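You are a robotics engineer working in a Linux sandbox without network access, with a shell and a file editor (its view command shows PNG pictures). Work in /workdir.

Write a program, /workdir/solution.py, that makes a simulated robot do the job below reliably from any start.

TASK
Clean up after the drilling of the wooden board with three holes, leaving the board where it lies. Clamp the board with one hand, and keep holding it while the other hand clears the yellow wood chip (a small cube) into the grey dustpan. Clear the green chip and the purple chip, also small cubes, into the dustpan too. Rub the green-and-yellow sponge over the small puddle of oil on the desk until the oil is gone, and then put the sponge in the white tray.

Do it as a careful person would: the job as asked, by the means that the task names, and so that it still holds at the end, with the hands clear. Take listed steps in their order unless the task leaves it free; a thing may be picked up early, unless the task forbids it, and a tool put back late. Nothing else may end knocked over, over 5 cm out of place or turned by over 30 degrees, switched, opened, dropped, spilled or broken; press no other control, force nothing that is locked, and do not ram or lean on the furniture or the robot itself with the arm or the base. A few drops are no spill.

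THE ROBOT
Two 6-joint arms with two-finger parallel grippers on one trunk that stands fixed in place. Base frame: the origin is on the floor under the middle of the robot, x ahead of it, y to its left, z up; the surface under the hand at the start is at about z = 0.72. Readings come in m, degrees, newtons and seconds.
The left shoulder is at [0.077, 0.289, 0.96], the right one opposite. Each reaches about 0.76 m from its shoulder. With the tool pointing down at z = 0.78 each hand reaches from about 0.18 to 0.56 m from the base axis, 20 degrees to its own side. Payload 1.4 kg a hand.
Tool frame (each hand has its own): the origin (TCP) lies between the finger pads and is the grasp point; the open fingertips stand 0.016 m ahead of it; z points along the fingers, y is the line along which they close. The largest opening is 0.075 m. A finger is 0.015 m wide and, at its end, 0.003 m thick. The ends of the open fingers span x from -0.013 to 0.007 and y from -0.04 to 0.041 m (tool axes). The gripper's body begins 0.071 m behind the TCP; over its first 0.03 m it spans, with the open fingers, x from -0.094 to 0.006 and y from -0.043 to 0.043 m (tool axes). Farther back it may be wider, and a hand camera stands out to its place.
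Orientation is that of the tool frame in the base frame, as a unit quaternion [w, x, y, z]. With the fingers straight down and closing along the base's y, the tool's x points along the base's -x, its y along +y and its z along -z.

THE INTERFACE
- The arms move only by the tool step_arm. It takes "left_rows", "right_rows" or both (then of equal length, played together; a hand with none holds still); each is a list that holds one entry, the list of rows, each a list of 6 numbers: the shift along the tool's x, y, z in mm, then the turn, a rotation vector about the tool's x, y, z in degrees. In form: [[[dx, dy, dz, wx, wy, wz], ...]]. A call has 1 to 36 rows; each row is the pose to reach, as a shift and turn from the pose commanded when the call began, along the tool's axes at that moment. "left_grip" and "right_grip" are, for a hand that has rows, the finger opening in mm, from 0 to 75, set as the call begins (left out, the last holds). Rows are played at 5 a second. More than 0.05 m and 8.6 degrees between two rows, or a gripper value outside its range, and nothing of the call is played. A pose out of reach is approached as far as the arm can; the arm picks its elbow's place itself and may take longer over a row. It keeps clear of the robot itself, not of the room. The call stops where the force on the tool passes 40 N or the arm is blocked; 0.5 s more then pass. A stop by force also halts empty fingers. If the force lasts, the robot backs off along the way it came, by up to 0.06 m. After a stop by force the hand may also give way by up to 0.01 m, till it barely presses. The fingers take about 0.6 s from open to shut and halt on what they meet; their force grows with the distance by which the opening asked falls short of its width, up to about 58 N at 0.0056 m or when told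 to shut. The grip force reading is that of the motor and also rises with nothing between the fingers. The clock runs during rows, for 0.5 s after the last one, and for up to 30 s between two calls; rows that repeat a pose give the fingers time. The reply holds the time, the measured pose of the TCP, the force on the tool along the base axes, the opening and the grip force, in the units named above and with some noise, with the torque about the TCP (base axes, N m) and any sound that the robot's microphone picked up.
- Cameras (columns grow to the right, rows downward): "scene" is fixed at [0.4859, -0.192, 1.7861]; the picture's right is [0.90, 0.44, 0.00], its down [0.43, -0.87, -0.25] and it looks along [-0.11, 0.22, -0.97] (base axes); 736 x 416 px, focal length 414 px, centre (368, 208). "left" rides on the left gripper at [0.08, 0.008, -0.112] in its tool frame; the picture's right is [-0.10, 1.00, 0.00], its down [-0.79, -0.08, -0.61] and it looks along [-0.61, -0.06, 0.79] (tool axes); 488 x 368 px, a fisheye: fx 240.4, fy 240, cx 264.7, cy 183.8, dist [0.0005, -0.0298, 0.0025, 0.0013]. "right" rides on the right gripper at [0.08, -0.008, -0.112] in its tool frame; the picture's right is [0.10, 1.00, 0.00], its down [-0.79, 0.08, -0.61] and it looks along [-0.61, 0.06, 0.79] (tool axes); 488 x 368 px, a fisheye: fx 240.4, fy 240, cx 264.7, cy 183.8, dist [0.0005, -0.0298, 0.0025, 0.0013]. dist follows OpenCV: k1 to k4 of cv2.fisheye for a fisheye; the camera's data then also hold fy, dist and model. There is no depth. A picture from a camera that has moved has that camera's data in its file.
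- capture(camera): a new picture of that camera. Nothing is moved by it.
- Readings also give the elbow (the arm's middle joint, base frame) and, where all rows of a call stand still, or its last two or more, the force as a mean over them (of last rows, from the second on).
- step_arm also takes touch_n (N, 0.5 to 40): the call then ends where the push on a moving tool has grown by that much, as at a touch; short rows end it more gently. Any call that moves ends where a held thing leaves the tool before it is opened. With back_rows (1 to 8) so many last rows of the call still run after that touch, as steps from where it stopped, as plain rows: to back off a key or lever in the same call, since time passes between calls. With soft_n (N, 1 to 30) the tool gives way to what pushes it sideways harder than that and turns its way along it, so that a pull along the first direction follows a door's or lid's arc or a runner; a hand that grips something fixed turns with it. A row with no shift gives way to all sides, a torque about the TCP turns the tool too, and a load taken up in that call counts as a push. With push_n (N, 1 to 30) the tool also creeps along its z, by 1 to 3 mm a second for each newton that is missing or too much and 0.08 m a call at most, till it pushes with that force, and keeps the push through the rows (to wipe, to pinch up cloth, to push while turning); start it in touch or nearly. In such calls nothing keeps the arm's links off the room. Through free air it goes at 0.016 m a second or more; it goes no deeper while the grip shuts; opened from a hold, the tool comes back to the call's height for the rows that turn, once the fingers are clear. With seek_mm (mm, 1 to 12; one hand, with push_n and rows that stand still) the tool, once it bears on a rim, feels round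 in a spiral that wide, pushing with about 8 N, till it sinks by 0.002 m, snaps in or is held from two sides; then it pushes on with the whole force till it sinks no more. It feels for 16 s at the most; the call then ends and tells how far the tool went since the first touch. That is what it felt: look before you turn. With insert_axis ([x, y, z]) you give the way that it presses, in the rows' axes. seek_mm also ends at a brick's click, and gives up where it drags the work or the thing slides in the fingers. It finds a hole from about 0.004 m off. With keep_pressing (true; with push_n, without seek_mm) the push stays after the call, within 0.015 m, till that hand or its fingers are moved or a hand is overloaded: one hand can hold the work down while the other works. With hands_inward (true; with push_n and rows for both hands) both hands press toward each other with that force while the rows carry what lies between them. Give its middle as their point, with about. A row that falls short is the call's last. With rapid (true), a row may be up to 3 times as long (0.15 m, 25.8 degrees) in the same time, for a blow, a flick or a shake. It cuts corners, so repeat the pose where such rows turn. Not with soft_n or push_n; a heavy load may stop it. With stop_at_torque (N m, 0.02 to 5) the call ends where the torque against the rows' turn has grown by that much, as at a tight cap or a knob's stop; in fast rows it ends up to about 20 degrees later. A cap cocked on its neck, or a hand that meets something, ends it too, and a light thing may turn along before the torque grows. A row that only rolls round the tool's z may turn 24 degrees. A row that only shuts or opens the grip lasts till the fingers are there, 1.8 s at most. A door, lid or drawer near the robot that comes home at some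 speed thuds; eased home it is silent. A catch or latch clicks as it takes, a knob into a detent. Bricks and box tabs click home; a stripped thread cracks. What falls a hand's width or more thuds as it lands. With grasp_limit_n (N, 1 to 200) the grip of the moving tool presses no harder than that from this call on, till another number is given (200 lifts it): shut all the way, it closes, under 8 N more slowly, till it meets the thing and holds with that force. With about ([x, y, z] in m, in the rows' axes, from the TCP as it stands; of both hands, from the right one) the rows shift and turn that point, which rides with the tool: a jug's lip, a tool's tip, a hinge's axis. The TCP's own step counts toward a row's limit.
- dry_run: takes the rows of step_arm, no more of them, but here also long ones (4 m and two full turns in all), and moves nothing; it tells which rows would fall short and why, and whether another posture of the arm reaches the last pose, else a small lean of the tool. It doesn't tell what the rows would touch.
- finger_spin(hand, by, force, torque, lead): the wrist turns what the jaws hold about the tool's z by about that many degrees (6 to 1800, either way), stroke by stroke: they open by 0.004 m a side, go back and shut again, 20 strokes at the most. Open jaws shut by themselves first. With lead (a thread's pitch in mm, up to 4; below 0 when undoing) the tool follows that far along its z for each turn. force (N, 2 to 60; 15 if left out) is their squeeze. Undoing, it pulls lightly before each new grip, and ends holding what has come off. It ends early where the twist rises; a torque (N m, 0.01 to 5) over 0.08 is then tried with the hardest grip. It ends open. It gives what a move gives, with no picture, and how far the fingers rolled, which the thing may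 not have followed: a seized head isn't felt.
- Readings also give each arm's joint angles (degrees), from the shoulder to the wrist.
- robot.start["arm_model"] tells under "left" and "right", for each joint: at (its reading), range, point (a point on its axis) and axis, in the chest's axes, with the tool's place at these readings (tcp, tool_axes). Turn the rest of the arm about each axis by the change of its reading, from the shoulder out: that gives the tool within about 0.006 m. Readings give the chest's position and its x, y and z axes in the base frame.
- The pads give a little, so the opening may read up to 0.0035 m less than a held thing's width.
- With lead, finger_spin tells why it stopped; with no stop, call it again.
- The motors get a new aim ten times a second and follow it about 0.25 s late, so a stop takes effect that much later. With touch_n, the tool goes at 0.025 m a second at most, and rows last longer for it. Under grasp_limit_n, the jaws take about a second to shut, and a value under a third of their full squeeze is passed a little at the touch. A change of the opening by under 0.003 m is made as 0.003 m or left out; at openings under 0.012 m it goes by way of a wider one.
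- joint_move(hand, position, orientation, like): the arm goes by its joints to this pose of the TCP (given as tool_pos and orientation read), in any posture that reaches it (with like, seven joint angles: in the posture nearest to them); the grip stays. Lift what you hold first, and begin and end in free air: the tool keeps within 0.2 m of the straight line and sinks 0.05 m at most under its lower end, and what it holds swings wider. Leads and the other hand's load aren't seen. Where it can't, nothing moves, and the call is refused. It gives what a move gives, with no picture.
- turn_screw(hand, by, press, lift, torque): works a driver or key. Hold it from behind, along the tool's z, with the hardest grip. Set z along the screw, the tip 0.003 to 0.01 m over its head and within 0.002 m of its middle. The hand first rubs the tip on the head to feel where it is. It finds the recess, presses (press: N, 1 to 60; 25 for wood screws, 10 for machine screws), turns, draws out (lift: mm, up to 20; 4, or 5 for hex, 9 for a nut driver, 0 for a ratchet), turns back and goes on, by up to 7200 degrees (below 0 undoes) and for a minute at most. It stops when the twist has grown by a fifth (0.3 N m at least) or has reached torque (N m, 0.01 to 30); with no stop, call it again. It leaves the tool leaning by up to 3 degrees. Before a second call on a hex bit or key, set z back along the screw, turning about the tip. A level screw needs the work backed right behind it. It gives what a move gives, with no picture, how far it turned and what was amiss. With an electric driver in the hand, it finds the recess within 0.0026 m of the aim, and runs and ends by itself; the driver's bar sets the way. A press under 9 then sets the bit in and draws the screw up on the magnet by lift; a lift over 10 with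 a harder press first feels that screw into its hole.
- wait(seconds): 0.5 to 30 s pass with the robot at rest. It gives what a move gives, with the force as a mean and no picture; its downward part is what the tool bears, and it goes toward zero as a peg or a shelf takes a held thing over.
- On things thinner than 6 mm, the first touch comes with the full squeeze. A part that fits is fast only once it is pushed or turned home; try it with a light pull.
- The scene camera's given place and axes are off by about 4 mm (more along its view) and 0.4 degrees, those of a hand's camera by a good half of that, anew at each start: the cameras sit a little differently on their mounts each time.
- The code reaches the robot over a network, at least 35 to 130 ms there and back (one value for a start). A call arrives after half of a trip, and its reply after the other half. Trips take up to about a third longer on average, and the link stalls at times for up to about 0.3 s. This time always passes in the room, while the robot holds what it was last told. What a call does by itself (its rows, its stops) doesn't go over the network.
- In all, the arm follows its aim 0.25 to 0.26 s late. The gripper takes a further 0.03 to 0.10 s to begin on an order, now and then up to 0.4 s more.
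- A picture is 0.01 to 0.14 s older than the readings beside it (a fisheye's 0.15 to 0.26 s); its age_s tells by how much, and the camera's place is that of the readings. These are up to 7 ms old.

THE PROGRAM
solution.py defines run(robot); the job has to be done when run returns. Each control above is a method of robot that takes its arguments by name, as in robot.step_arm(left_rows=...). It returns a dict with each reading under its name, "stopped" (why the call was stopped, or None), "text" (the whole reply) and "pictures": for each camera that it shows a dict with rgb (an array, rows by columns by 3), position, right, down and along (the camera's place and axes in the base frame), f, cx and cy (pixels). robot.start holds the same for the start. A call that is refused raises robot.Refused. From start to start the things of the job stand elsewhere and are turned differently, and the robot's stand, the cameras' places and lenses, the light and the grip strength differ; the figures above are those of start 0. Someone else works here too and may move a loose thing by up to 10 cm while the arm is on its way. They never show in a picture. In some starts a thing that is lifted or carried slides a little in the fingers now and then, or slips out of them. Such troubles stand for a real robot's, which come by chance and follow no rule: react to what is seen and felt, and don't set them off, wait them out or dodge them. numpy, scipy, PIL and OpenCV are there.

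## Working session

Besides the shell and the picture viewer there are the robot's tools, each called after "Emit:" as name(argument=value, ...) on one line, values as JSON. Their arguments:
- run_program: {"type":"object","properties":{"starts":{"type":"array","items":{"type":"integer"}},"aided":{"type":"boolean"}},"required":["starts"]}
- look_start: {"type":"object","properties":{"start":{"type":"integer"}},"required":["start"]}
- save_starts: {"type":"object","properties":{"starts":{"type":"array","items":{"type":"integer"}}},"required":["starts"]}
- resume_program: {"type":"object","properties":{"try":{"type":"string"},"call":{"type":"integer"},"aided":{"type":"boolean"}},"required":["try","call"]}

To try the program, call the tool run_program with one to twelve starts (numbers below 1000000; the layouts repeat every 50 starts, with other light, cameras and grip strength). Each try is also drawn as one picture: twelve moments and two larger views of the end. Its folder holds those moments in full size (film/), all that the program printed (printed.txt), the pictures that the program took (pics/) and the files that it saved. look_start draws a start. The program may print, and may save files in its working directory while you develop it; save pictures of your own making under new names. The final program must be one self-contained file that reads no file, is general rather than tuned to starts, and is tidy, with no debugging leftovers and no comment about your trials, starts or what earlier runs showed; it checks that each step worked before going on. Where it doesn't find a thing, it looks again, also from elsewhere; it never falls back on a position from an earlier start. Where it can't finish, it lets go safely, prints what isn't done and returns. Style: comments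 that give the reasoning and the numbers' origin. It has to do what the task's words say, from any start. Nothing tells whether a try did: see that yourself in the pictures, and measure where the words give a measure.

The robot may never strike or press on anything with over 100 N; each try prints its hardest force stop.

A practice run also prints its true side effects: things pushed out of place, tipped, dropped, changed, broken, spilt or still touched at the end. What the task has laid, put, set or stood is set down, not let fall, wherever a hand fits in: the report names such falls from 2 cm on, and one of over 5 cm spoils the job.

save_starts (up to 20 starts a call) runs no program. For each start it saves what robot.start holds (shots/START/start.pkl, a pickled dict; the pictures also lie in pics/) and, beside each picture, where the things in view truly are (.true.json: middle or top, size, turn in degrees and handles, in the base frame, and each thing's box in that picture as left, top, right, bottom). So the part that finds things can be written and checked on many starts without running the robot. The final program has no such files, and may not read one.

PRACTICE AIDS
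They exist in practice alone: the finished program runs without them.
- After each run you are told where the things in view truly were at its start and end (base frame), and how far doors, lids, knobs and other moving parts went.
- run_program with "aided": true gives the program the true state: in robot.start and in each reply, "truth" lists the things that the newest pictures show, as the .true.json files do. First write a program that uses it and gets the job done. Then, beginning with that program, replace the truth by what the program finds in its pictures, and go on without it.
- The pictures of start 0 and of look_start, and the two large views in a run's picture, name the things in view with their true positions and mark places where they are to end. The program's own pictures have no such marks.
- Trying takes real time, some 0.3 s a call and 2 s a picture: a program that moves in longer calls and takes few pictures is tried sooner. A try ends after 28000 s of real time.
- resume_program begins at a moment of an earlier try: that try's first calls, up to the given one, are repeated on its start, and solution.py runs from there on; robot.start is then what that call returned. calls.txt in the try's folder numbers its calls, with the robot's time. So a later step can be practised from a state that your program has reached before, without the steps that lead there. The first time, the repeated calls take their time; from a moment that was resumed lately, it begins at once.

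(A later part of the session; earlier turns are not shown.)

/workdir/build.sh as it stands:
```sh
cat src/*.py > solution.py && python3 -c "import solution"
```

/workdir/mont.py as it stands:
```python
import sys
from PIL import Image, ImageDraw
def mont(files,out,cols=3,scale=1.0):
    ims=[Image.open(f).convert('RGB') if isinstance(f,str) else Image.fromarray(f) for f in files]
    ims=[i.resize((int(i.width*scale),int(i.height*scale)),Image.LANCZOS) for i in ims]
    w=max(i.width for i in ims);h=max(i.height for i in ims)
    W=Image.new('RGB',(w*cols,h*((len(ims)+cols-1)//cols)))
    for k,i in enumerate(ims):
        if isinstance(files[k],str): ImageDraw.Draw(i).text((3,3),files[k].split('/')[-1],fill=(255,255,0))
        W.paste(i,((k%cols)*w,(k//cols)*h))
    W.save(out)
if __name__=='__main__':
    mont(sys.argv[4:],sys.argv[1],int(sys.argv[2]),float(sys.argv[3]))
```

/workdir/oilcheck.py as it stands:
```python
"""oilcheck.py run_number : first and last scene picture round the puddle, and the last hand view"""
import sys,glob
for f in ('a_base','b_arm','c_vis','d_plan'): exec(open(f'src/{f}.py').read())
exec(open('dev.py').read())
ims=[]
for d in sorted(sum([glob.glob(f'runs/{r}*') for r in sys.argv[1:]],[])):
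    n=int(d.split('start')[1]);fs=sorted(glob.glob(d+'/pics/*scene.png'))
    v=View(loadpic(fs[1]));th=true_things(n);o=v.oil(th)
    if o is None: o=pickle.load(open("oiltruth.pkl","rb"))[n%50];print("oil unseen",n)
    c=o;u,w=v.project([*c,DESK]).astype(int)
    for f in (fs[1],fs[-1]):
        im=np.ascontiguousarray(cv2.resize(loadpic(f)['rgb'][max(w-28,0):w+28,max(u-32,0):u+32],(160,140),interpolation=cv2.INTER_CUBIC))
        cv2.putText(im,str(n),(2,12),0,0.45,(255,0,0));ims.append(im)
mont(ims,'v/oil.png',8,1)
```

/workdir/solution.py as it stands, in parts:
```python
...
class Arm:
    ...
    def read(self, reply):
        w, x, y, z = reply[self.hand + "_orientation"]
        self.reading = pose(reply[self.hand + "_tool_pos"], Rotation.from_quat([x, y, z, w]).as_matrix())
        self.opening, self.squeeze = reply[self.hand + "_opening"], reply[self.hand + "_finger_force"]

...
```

Emit:
run_program(starts=[1301,1303,1304,1305,1307,1309,1310,1313,1314,1316,1318,1319])

```text
start 1301: the program ran to its end; ended at 251 s after 139 calls; force stops 0; side effects: none; picture: runs/073_start1301/film.png
truly, at the start (base frame, m): fitting board middle [0.48, 0.01, 0.733], turned 180.0 degrees; yellow block middle [0.48, 0.08, 0.761], turned -135.0 degrees; dustpan top [0.525, 0.286, 0.725], turned -164.0 degrees; green block middle [0.387, 0.086, 0.735], turned 26.0 degrees; purple block middle [0.548, 0.071, 0.735], turned -125.0 degrees; sponge middle [0.593, -0.066, 0.736]; tray top [0.309, -0.205, 0.724], turned -94.0 degrees; sorting tray middle [0.309, -0.205, 0.736], turned -94.0 degrees; dustpan middle [0.562, 0.297, 0.752], turned -164.0 degrees
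truly, at the end (base frame, m): fitting board middle [0.481, 0.01, 0.733], turned 180.0 degrees; yellow block middle [0.53, 0.29, 0.739], turned 74.0 degrees; dustpan top [0.529, 0.29, 0.725], turned -164.0 degrees; green block middle [0.546, 0.224, 0.739], turned 14.0 degrees; purple block middle [0.512, 0.358, 0.739], turned -135.0 degrees; sponge middle [0.311, -0.202, 0.74]; tray top [0.309, -0.205, 0.724], turned -94.0 degrees; USB cable middle [0.311, 0.71, 0.722]; USB cable connector middle [0.316, 0.72, 0.723], turned 0.0 degrees; sorting tray middle [0.309, -0.205, 0.736], turned -94.0 degrees; dustpan middle [0.566, 0.301, 0.752], turned -164.0 degrees; ream of paper middle [0.62, 0.62, 0.746], turned 170.0 degrees
The job is done.

start 1303: the program ran to its end; ended at 293 s after 152 calls; force stops 0; side effects: none; picture: runs/073_start1303/film.png
truly, at the start (base frame, m): fitting board middle [0.487, -0.059, 0.733], turned 16.0 degrees; yellow block middle [0.506, -0.127, 0.761], turned 61.0 degrees; dustpan top [0.526, 0.278, 0.725], turned 9.0 degrees; green block middle [0.275, 0.072, 0.735], turned 88.0 degrees; purple block middle [0.636, -0.042, 0.735], turned 93.0 degrees; sponge middle [0.5, -0.302, 0.736]; tray top [0.323, -0.269, 0.724], turned -149.0 degrees; sorting tray middle [0.323, -0.269, 0.736], turned -149.0 degrees; dustpan middle [0.489, 0.272, 0.752], turned 9.0 degrees
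truly, at the end (base frame, m): fitting board middle [0.489, -0.06, 0.733], turned 15.0 degrees; yellow block middle [0.527, 0.282, 0.739], turned 105.0 degrees; dustpan top [0.528, 0.278, 0.725], turned 9.0 degrees; green block middle [0.518, 0.348, 0.739], turned 105.0 degrees; purple block middle [0.538, 0.219, 0.739], turned 91.0 degrees; sponge middle [0.326, -0.267, 0.74]; tray top [0.323, -0.269, 0.724], turned -149.0 degrees; USB cable middle [0.311, 0.66, 0.722]; USB cable connector middle [0.316, 0.67, 0.723], turned 0.0 degrees; sorting tray middle [0.323, -0.269, 0.736], turned -149.0 degrees; dustpan middle [0.49, 0.272, 0.752], turned 9.0 degrees; ream of paper middle [0.62, 0.57, 0.746], turned 170.0 degrees
truly, parts that move: top black filing cabinet drawer slides from 0 (shut) to 415 (open) mm: 0 at the start, 0 to 0 on the way, 0 at the end
The job is done.

start 1304: the program ran to its end; ended at 276 s after 152 calls; force stops 0; side effects: none; picture: runs/073_start1304/film.png
truly, at the start (base frame, m): fitting board middle [0.481, 0.057, 0.733], turned -81.0 degrees; yellow block middle [0.412, 0.046, 0.761], turned -36.0 degrees; dustpan top [0.548, 0.325, 0.725], turned 179.0 degrees; green block middle [0.269, 0.084, 0.735], turned -35.0 degrees; purple block middle [0.647, 0.106, 0.735], turned -110.0 degrees; sponge middle [0.542, -0.134, 0.736]; tray top [0.283, -0.216, 0.724], turned 84.0 degrees; sorting tray middle [0.283, -0.216, 0.736], turned 84.0 degrees; dustpan middle [0.586, 0.324, 0.752], turned 179.0 degrees
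truly, at the end (base frame, m): fitting board middle [0.478, 0.055, 0.733], turned -82.0 degrees; yellow block middle [0.548, 0.326, 0.739], turned 75.0 degrees; dustpan top [0.548, 0.325, 0.725], turned 179.0 degrees; green block middle [0.55, 0.258, 0.739], turned 165.0 degrees; purple block middle [0.554, 0.385, 0.739], turned -16.0 degrees; sponge middle [0.283, -0.212, 0.74]; tray top [0.283, -0.216, 0.724], turned 84.0 degrees; USB cable middle [0.261, 0.71, 0.722]; sorting tray middle [0.283, -0.216, 0.736], turned 84.0 degrees; USB cable connector middle [0.266, 0.72, 0.723], turned 0.0 degrees; USB cable connector middle [0.207, 0.768, 0.723], turned 180.0 degrees; dustpan middle [0.586, 0.324, 0.752], turned 179.0 degrees; ream of paper middle [0.57, 0.62, 0.746], turned 170.0 degrees
truly, parts that move: top black filing cabinet drawer slides from 0 (shut) to 415 (open) mm: 0 at the start, 0 to 0 on the way, 0 at the end; pedestal top drawer slides from 0 (shut) to 400 (open) mm: 0 at the start, 0 to 0 on the way, 0 at the end
Setback: the right hand doesn't get to the board
The job is done.

start 1305: the program ran to its end; ended at 263 s after 135 calls; force stops 1, the hardest at 40 N; side effects: none; picture: runs/073_start1305/film.png
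truly, at the start (base frame, m): fitting board middle [0.48, -0.04, 0.733], turned 180.0 degrees; yellow block middle [0.48, 0.03, 0.761], turned -135.0 degrees; dustpan top [0.462, 0.221, 0.725], turned -3.0 degrees; green block middle [0.328, 0.015, 0.735], turned 45.0 degrees; purple block middle [0.581, -0.089, 0.735], turned 159.0 degrees; sponge middle [0.534, -0.305, 0.736]; tray top [0.354, -0.264, 0.724], turned -115.0 degrees; sorting tray middle [0.354, -0.264, 0.736], turned -115.0 degrees; dustpan middle [0.424, 0.223, 0.752], turned -3.0 degrees
truly, at the end (base frame, m): fitting board middle [0.48, -0.04, 0.733], turned 180.0 degrees; yellow block middle [0.464, 0.222, 0.739], turned -120.0 degrees; dustpan top [0.462, 0.221, 0.725], turned -3.0 degrees; green block middle [0.46, 0.165, 0.739], turned -105.0 degrees; purple block middle [0.468, 0.28, 0.739], turned -89.0 degrees; sponge middle [0.359, -0.26, 0.74]; tray top [0.354, -0.264, 0.724], turned -115.0 degrees; USB cable middle [0.311, 0.66, 0.722]; USB cable connector middle [0.316, 0.67, 0.723], turned 0.0 degrees; sorting tray middle [0.354, -0.264, 0.736], turned -115.0 degrees; USB cable connector middle [0.257, 0.718, 0.723], turned 180.0 degrees; dustpan middle [0.424, 0.223, 0.752], turned -3.0 degrees; ream of paper middle [0.62, 0.57, 0.746], turned 170.0 degrees
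The job is done.

start 1307: the program ran to its end; ended at 263 s after 136 calls; force stops 0; side effects: none; picture: runs/073_start1307/film.png
truly, at the start (base frame, m): fitting board middle [0.539, -0.066, 0.733], turned -83.0 degrees; yellow block middle [0.47, -0.075, 0.761], turned -38.0 degrees; dustpan top [0.584, 0.24, 0.725], turned 6.0 degrees; green block middle [0.328, 0.049, 0.735], turned 131.0 degrees; purple block middle [0.58, 0.057, 0.735], turned 134.0 degrees; sponge middle [0.576, -0.23, 0.736]; tray top [0.342, -0.24, 0.724], turned -25.0 degrees; sorting tray middle [0.342, -0.24, 0.736], turned -25.0 degrees; dustpan middle [0.547, 0.236, 0.752], turned 6.0 degrees
truly, at the end (base frame, m): fitting board middle [0.539, -0.068, 0.733], turned -81.0 degrees; yellow block middle [0.586, 0.24, 0.739], turned 33.0 degrees; dustpan top [0.588, 0.241, 0.725], turned 7.0 degrees; green block middle [0.574, 0.313, 0.739], turned 135.0 degrees; purple block middle [0.591, 0.182, 0.739], turned 120.0 degrees; sponge middle [0.344, -0.243, 0.74]; tray top [0.342, -0.24, 0.724], turned -25.0 degrees; USB cable middle [0.311, 0.66, 0.722]; USB cable connector middle [0.316, 0.67, 0.723], turned 0.0 degrees; sorting tray middle [0.342, -0.24, 0.736], turned -25.0 degrees; USB cable connector middle [0.257, 0.718, 0.723], turned 180.0 degrees; ream of paper middle [0.62, 0.57, 0.746], turned 170.0 degrees
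The job is done.

start 1309: the program ran to its end; ended at 241 s after 127 calls; force stops 0; side effects: none; picture: runs/073_start1309/film.png
truly, at the start (base frame, m): fitting board middle [0.471, -0.027, 0.733], turned -175.0 degrees; yellow block middle [0.464, 0.042, 0.761], turned -130.0 degrees; dustpan top [0.444, 0.229, 0.725], turned -175.0 degrees; green block middle [0.359, 0.028, 0.735], turned -122.0 degrees; purple block middle [0.608, -0.009, 0.735], turned 25.0 degrees; sponge middle [0.558, -0.206, 0.736]; tray top [0.282, -0.241, 0.724], turned 41.0 degrees; sorting tray middle [0.282, -0.241, 0.736], turned 41.0 degrees; dustpan middle [0.482, 0.232, 0.752], turned -175.0 degrees
truly, at the end (base frame, m): fitting board middle [0.472, -0.028, 0.733], turned -174.0 degrees; yellow block middle [0.449, 0.232, 0.739], turned -106.0 degrees; dustpan top [0.446, 0.228, 0.725], turned -175.0 degrees; green block middle [0.443, 0.302, 0.739], turned -180.0 degrees; purple block middle [0.454, 0.169, 0.739], turned 30.0 degrees; sponge middle [0.285, -0.24, 0.74]; tray top [0.282, -0.241, 0.724], turned 41.0 degrees; USB cable middle [0.261, 0.66, 0.722]; sorting tray middle [0.282, -0.241, 0.736], turned 41.0 degrees; dustpan middle [0.484, 0.232, 0.752], turned -175.0 degrees; ream of paper middle [0.57, 0.57, 0.746], turned 170.0 degrees
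The job is done.

start 1310: the program ran to its end; ended at 303 s after 162 calls; force stops 0; side effects: none; picture: runs/073_start1310/film.png
truly, at the start (base frame, m): fitting board middle [0.459, -0.069, 0.733], turned 178.0 degrees; yellow block middle [0.462, 0.001, 0.761], turned -137.0 degrees; dustpan top [0.515, 0.19, 0.725], turned -90.0 degrees; green block middle [0.292, -0.003, 0.735], turned -161.0 degrees; purple block middle [0.6, -0.083, 0.735], turned 0.0 degrees; sponge middle [0.521, -0.256, 0.736]; tray top [0.382, -0.307, 0.724], turned -95.0 degrees; sorting tray middle [0.382, -0.307, 0.736], turned -95.0 degrees; dustpan middle [0.515, 0.228, 0.752], turned -90.0 degrees
truly, at the end (base frame, m): fitting board middle [0.463, -0.069, 0.733], turned 178.0 degrees; yellow block middle [0.516, 0.193, 0.739], turned -150.0 degrees; dustpan top [0.515, 0.193, 0.725], turned -90.0 degrees; green block middle [0.446, 0.191, 0.739], turned -75.0 degrees; purple block middle [0.584, 0.196, 0.739], turned -149.0 degrees; sponge middle [0.374, -0.313, 0.74]; tray top [0.381, -0.307, 0.724], turned -95.0 degrees; sorting tray middle [0.381, -0.307, 0.736], turned -95.0 degrees; ream of paper middle [0.62, 0.57, 0.746], turned 170.0 degrees; dustpan middle [0.515, 0.231, 0.752], turned -90.0 degrees
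truly, parts that move: top black filing cabinet drawer slides from 0 (shut) to 415 (open) mm: 0 at the start, 0 to 0 on the way, 0 at the end
Setback: the right hand has lost the sponge
The job is done.

start 1313: the program ran to its end; ended at 311 s after 160 calls; force stops 0; side effects: none; picture: runs/073_start1313/film.png
truly, at the start (base frame, m): fitting board middle [0.522, 0.0, 0.733], turned 114.0 degrees; yellow block middle [0.586, 0.029, 0.761], turned 159.0 degrees; dustpan top [0.445, 0.226, 0.725], turned 3.0 degrees; green block middle [0.316, -0.046, 0.735], turned 68.0 degrees; purple block middle [0.718, -0.019, 0.735], turned 40.0 degrees; sponge middle [0.582, -0.203, 0.736]; tray top [0.391, -0.331, 0.724], turned -159.0 degrees; dustpan middle [0.407, 0.224, 0.752], turned 3.0 degrees; sorting tray middle [0.391, -0.331, 0.736], turned -159.0 degrees
truly, at the end (base frame, m): fitting board middle [0.517, -0.001, 0.733], turned 115.0 degrees; yellow block middle [0.453, 0.224, 0.739], turned -105.0 degrees; dustpan top [0.458, 0.225, 0.725], turned 3.0 degrees; green block middle [0.453, 0.29, 0.739], turned -107.0 degrees; purple block middle [0.463, 0.154, 0.739], turned 61.0 degrees; sponge middle [0.401, -0.332, 0.74]; tray top [0.392, -0.331, 0.724], turned -159.0 degrees; USB cable middle [0.311, 0.61, 0.722]; USB cable connector middle [0.316, 0.62, 0.723], turned 0.0 degrees; sorting tray middle [0.392, -0.331, 0.736], turned -159.0 degrees; dustpan middle [0.42, 0.223, 0.752], turned 3.0 degrees; ream of paper middle [0.62, 0.52, 0.746], turned 170.0 degrees
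truly, parts that move: top black filing cabinet drawer slides from 0 (shut) to 415 (open) mm: 0 at the start, 0 to 0 on the way, 0 at the end
Setback: as the left hand sees the purple, it can't get there this way
The job is done.

start 1314: the program ran to its end; ended at 243 s after 128 calls; force stops 0; side effects: none; picture: runs/073_start1314/film.png
truly, at the start (base frame, m): fitting board middle [0.47, -0.039, 0.733], turned 177.0 degrees; yellow block middle [0.474, 0.031, 0.761], turned -138.0 degrees; dustpan top [0.443, 0.247, 0.725], turned -166.0 degrees; green block middle [0.295, 0.02, 0.735], turned 83.0 degrees; purple block middle [0.603, 0.027, 0.735], turned 3.0 degrees; sponge middle [0.618, -0.273, 0.736]; tray top [0.332, -0.258, 0.724], turned 42.0 degrees; sorting tray middle [0.332, -0.258, 0.736], turned 42.0 degrees; dustpan middle [0.48, 0.256, 0.752], turned -166.0 degrees
truly, at the end (base frame, m): fitting board middle [0.471, -0.039, 0.733], turned 177.0 degrees; yellow block middle [0.442, 0.244, 0.739], turned -30.0 degrees; dustpan top [0.443, 0.247, 0.725], turned -166.0 degrees; green block middle [0.463, 0.193, 0.739], turned 74.0 degrees; purple block middle [0.431, 0.304, 0.739], turned 89.0 degrees; sponge middle [0.342, -0.254, 0.74]; tray top [0.336, -0.257, 0.724], turned 42.0 degrees; USB cable middle [0.311, 0.66, 0.722]; USB cable connector middle [0.316, 0.67, 0.723], turned 0.0 degrees; sorting tray middle [0.336, -0.257, 0.736], turned 42.0 degrees; dustpan middle [0.48, 0.256, 0.752], turned -166.0 degrees; ream of paper middle [0.62, 0.57, 0.746], turned 170.0 degrees
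truly, parts that move: top black filing cabinet drawer slides from 0 (shut) to 415 (open) mm: 0 at the start, 0 to 0 on the way, 0 at the end; pedestal top drawer slides from 0 (shut) to 400 (open) mm: 0 at the start, 0 to 0 on the way, 0 at the end
The job is done.

start 1316: the program ran to its end; ended at 293 s after 152 calls; force stops 0; side effects: none; picture: runs/073_start1316/film.png
truly, at the start (base frame, m): fitting board middle [0.48, 0.01, 0.733], turned 180.0 degrees; yellow block middle [0.48, 0.08, 0.761], turned -135.0 degrees; dustpan top [0.48, 0.25, 0.725], turned 0.0 degrees; green block middle [0.396, 0.049, 0.735], turned -146.0 degrees; purple block middle [0.639, -0.033, 0.735], turned 95.0 degrees; sponge middle [0.487, -0.18, 0.736]; tray top [0.333, -0.181, 0.724], turned -23.0 degrees; sorting tray middle [0.333, -0.181, 0.736], turned -23.0 degrees; dustpan middle [0.442, 0.25, 0.752], turned 0.0 degrees
truly, at the end (base frame, m): fitting board middle [0.478, 0.01, 0.733], turned 180.0 degrees; yellow block middle [0.478, 0.256, 0.739], turned -150.0 degrees; dustpan top [0.48, 0.25, 0.725], turned 0.0 degrees; green block middle [0.5, 0.213, 0.739], turned -164.0 degrees; purple block middle [0.477, 0.309, 0.739], turned -121.0 degrees; sponge middle [0.336, -0.182, 0.74]; tray top [0.333, -0.181, 0.724], turned -23.0 degrees; USB cable middle [0.311, 0.71, 0.722]; USB cable connector middle [0.316, 0.72, 0.723], turned 0.0 degrees; sorting tray middle [0.333, -0.181, 0.736], turned -23.0 degrees; dustpan middle [0.442, 0.25, 0.752], turned 0.0 degrees; USB cable connector middle [0.257, 0.768, 0.723], turned 180.0 degrees; ream of paper middle [0.62, 0.62, 0.746], turned 170.0 degrees
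The job is done.

start 1318: the program ran to its end; ended at 243 s after 129 calls; force stops 0; side effects: none; picture: runs/073_start1318/film.png
truly, at the start (base frame, m): fitting board middle [0.539, -0.042, 0.733], turned -80.0 degrees; yellow block middle [0.47, -0.055, 0.761], turned -35.0 degrees; dustpan top [0.444, 0.281, 0.725], turned 4.0 degrees; green block middle [0.451, 0.071, 0.735], turned -122.0 degrees; purple block middle [0.679, 0.173, 0.735], turned 82.0 degrees; sponge middle [0.573, -0.185, 0.736]; tray top [0.332, -0.19, 0.724], turned -26.0 degrees; dustpan middle [0.406, 0.279, 0.752], turned 4.0 degrees; sorting tray middle [0.332, -0.19, 0.736], turned -26.0 degrees
truly, at the end (base frame, m): fitting board middle [0.541, -0.041, 0.733], turned -80.0 degrees; yellow block middle [0.44, 0.281, 0.739], turned 29.0 degrees; dustpan top [0.445, 0.281, 0.725], turned 4.0 degrees; green block middle [0.441, 0.352, 0.739], turned -165.0 degrees; purple block middle [0.447, 0.216, 0.739], turned 165.0 degrees; sponge middle [0.339, -0.192, 0.74]; tray top [0.332, -0.19, 0.724], turned -26.0 degrees; USB cable middle [0.311, 0.71, 0.722]; dustpan middle [0.407, 0.279, 0.752], turned 4.0 degrees; USB cable connector middle [0.316, 0.72, 0.723], turned 0.0 degrees; sorting tray middle [0.332, -0.19, 0.736], turned -26.0 degrees; USB cable connector middle [0.257, 0.768, 0.723], turned 180.0 degrees; ream of paper middle [0.62, 0.62, 0.746], turned 170.0 degrees
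The job is done.

start 1319: the program ran to its end; ended at 289 s after 154 calls; force stops 0; side effects: none; picture: runs/073_start1319/film.png
truly, at the start (base frame, m): fitting board middle [0.559, -0.026, 0.733], turned -174.0 degrees; yellow block middle [0.552, 0.043, 0.761], turned -129.0 degrees; dustpan top [0.677, 0.269, 0.725], turned 167.0 degrees; green block middle [0.372, 0.037, 0.735], turned 16.0 degrees; purple block middle [0.645, -0.058, 0.735], turned 130.0 degrees; sponge middle [0.528, -0.198, 0.736]; tray top [0.391, -0.274, 0.724], turned 93.0 degrees; sorting tray middle [0.391, -0.274, 0.736], turned 93.0 degrees
truly, at the end (base frame, m): fitting board middle [0.557, -0.026, 0.733], turned -174.0 degrees; yellow block middle [0.669, 0.25, 0.739], turned -91.0 degrees; dustpan top [0.677, 0.269, 0.725], turned 167.0 degrees; green block middle [0.676, 0.314, 0.739], turned 75.0 degrees; purple block middle [0.625, 0.211, 0.739], turned 178.0 degrees; sponge middle [0.391, -0.273, 0.74]; tray top [0.391, -0.274, 0.724], turned 93.0 degrees; USB cable middle [0.361, 0.66, 0.722]; sorting tray middle [0.391, -0.274, 0.736], turned 93.0 degrees
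truly, parts that move: top black filing cabinet drawer slides from 0 (shut) to 415 (open) mm: 0 at the start, 0 to 0 on the way, 0 at the end
The job is done.
```

```bash
cd /workdir; export OMP_NUM_THREADS=1 OPENBLAS_NUM_THREADS=1; python oilcheck.py 073
```

```text
(no output)
```

View /workdir/v/oil.png

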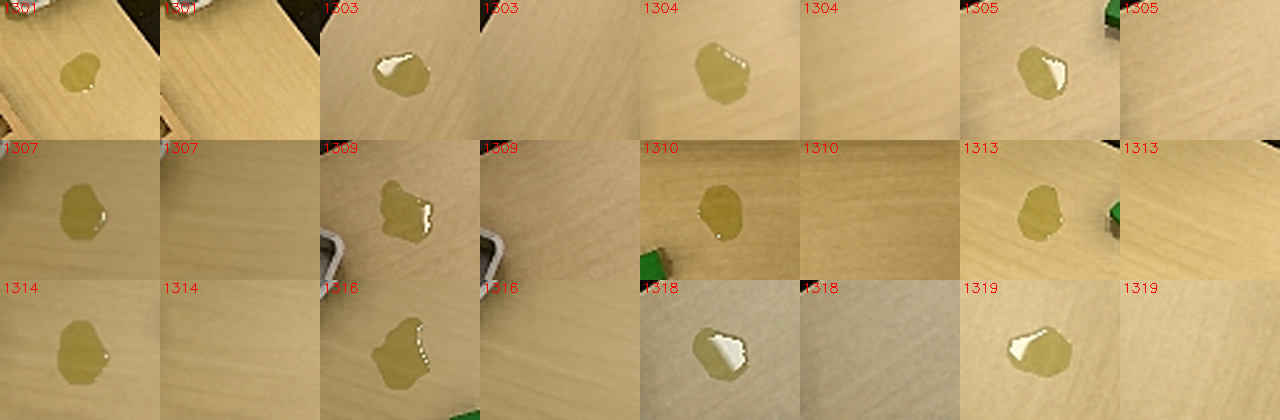

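```bash
cd /workdir; grep -v -E "(step_arm|capture|wait)$" runs/073_start1305/calls.txt | head; ls runs/073_start1310/pics/*right.png | tail -14 | xargs -n1 basename | tr '\n' ' '; python mont.py v/m.png 5 0.5 $(ls runs/073_start1310/pics/*right.png | tail -13 | head -10); sh build.sh
```

```text
007_right.png 010_right.png 076_right.png 080_right.png 094_right.png 127_right.png 130_right.png 142_right.png 145_right.png 156_right.png 168_right.png 182_right.png 184_right.png 191_right.png 
```

View /workdir/v/m.png

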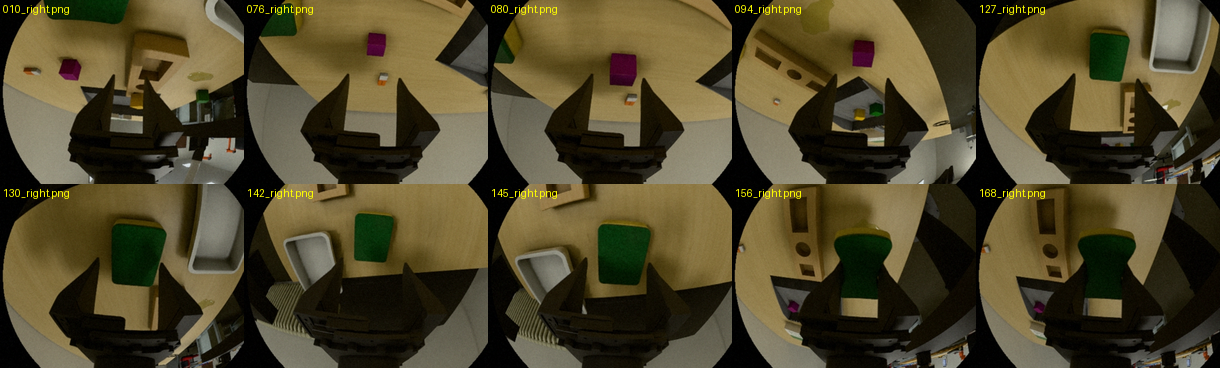

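Emit:
run_program(starts=[1305,1310])

```text
start 1305: the program ran to its end; ended at 271 s after 141 calls; force stops 0; side effects: none; picture: runs/074_start1305/film.png
truly, at the start (base frame, m): fitting board middle [0.48, -0.04, 0.733], turned 180.0 degrees; yellow block middle [0.48, 0.03, 0.761], turned -135.0 degrees; dustpan top [0.462, 0.221, 0.725], turned -3.0 degrees; green block middle [0.328, 0.015, 0.735], turned 45.0 degrees; purple block middle [0.581, -0.089, 0.735], turned 159.0 degrees; sponge middle [0.534, -0.305, 0.736]; tray top [0.354, -0.264, 0.724], turned -115.0 degrees; sorting tray middle [0.354, -0.264, 0.736], turned -115.0 degrees; dustpan middle [0.424, 0.223, 0.752], turned -3.0 degrees
truly, at the end (base frame, m): fitting board middle [0.481, -0.039, 0.733], turned 180.0 degrees; yellow block middle [0.461, 0.23, 0.739], turned -180.0 degrees; dustpan top [0.461, 0.221, 0.725], turned -3.0 degrees; green block middle [0.462, 0.164, 0.739], turned -105.0 degrees; purple block middle [0.464, 0.288, 0.739], turned 104.0 degrees; sponge middle [0.357, -0.26, 0.74]; tray top [0.354, -0.264, 0.724], turned -115.0 degrees; USB cable middle [0.311, 0.66, 0.722]; USB cable connector middle [0.316, 0.67, 0.723], turned 0.0 degrees; sorting tray middle [0.354, -0.264, 0.736], turned -115.0 degrees; USB cable connector middle [0.257, 0.718, 0.723], turned 180.0 degrees; dustpan middle [0.423, 0.223, 0.752], turned -3.0 degrees; ream of paper middle [0.62, 0.57, 0.746], turned 170.0 degrees
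The job is done.

start 1310: the program ran to its end; ended at 265 s after 147 calls; force stops 0; side effects: none; picture: runs/074_start1310/film.png
truly, at the start (base frame, m): fitting board middle [0.459, -0.069, 0.733], turned 178.0 degrees; yellow block middle [0.462, 0.001, 0.761], turned -137.0 degrees; dustpan top [0.515, 0.19, 0.725], turned -90.0 degrees; green block middle [0.292, -0.003, 0.735], turned -161.0 degrees; purple block middle [0.6, -0.083, 0.735], turned 0.0 degrees; sponge middle [0.521, -0.256, 0.736]; tray top [0.382, -0.307, 0.724], turned -95.0 degrees; sorting tray middle [0.382, -0.307, 0.736], turned -95.0 degrees; dustpan middle [0.515, 0.228, 0.752], turned -90.0 degrees
truly, at the end (base frame, m): fitting board middle [0.464, -0.069, 0.733], turned 178.0 degrees; yellow block middle [0.512, 0.191, 0.739], turned -150.0 degrees; dustpan top [0.515, 0.19, 0.725], turned -90.0 degrees; green block middle [0.45, 0.192, 0.739], turned -105.0 degrees; purple block middle [0.577, 0.195, 0.739], turned 74.0 degrees; sponge middle [0.377, -0.309, 0.74]; tray top [0.382, -0.307, 0.724], turned -95.0 degrees; sorting tray middle [0.382, -0.307, 0.736], turned -95.0 degrees; ream of paper middle [0.62, 0.57, 0.746], turned 170.0 degrees; dustpan middle [0.515, 0.228, 0.752], turned -90.0 degrees
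truly, parts that move: top black filing cabinet drawer slides from 0 (shut) to 415 (open) mm: 0 at the start, 0 to 0 on the way, 0 at the end
The job is done.
```

```bash
cd /workdir && ls src old/src_072 && diff -r src old/src_072 && echo same; cat src/[a-f]*.py > solution.py; wc solution.py; python -c "import ast;ast.parse(open('solution.py').read())"; grep -n "DEV\|open(\|imwrite\|\.save(" solution.py | head
```

```text
old/src_072:
a_base.py
b_arm.py
c_vis.py
d_plan.py
e_act.py
f_job.py
z_dev.py

src:
a_base.py
b_arm.py
c_vis.py
d_plan.py
e_act.py
f_job.py
z_dev.py
same
  1845  13571 101685 solution.py
```

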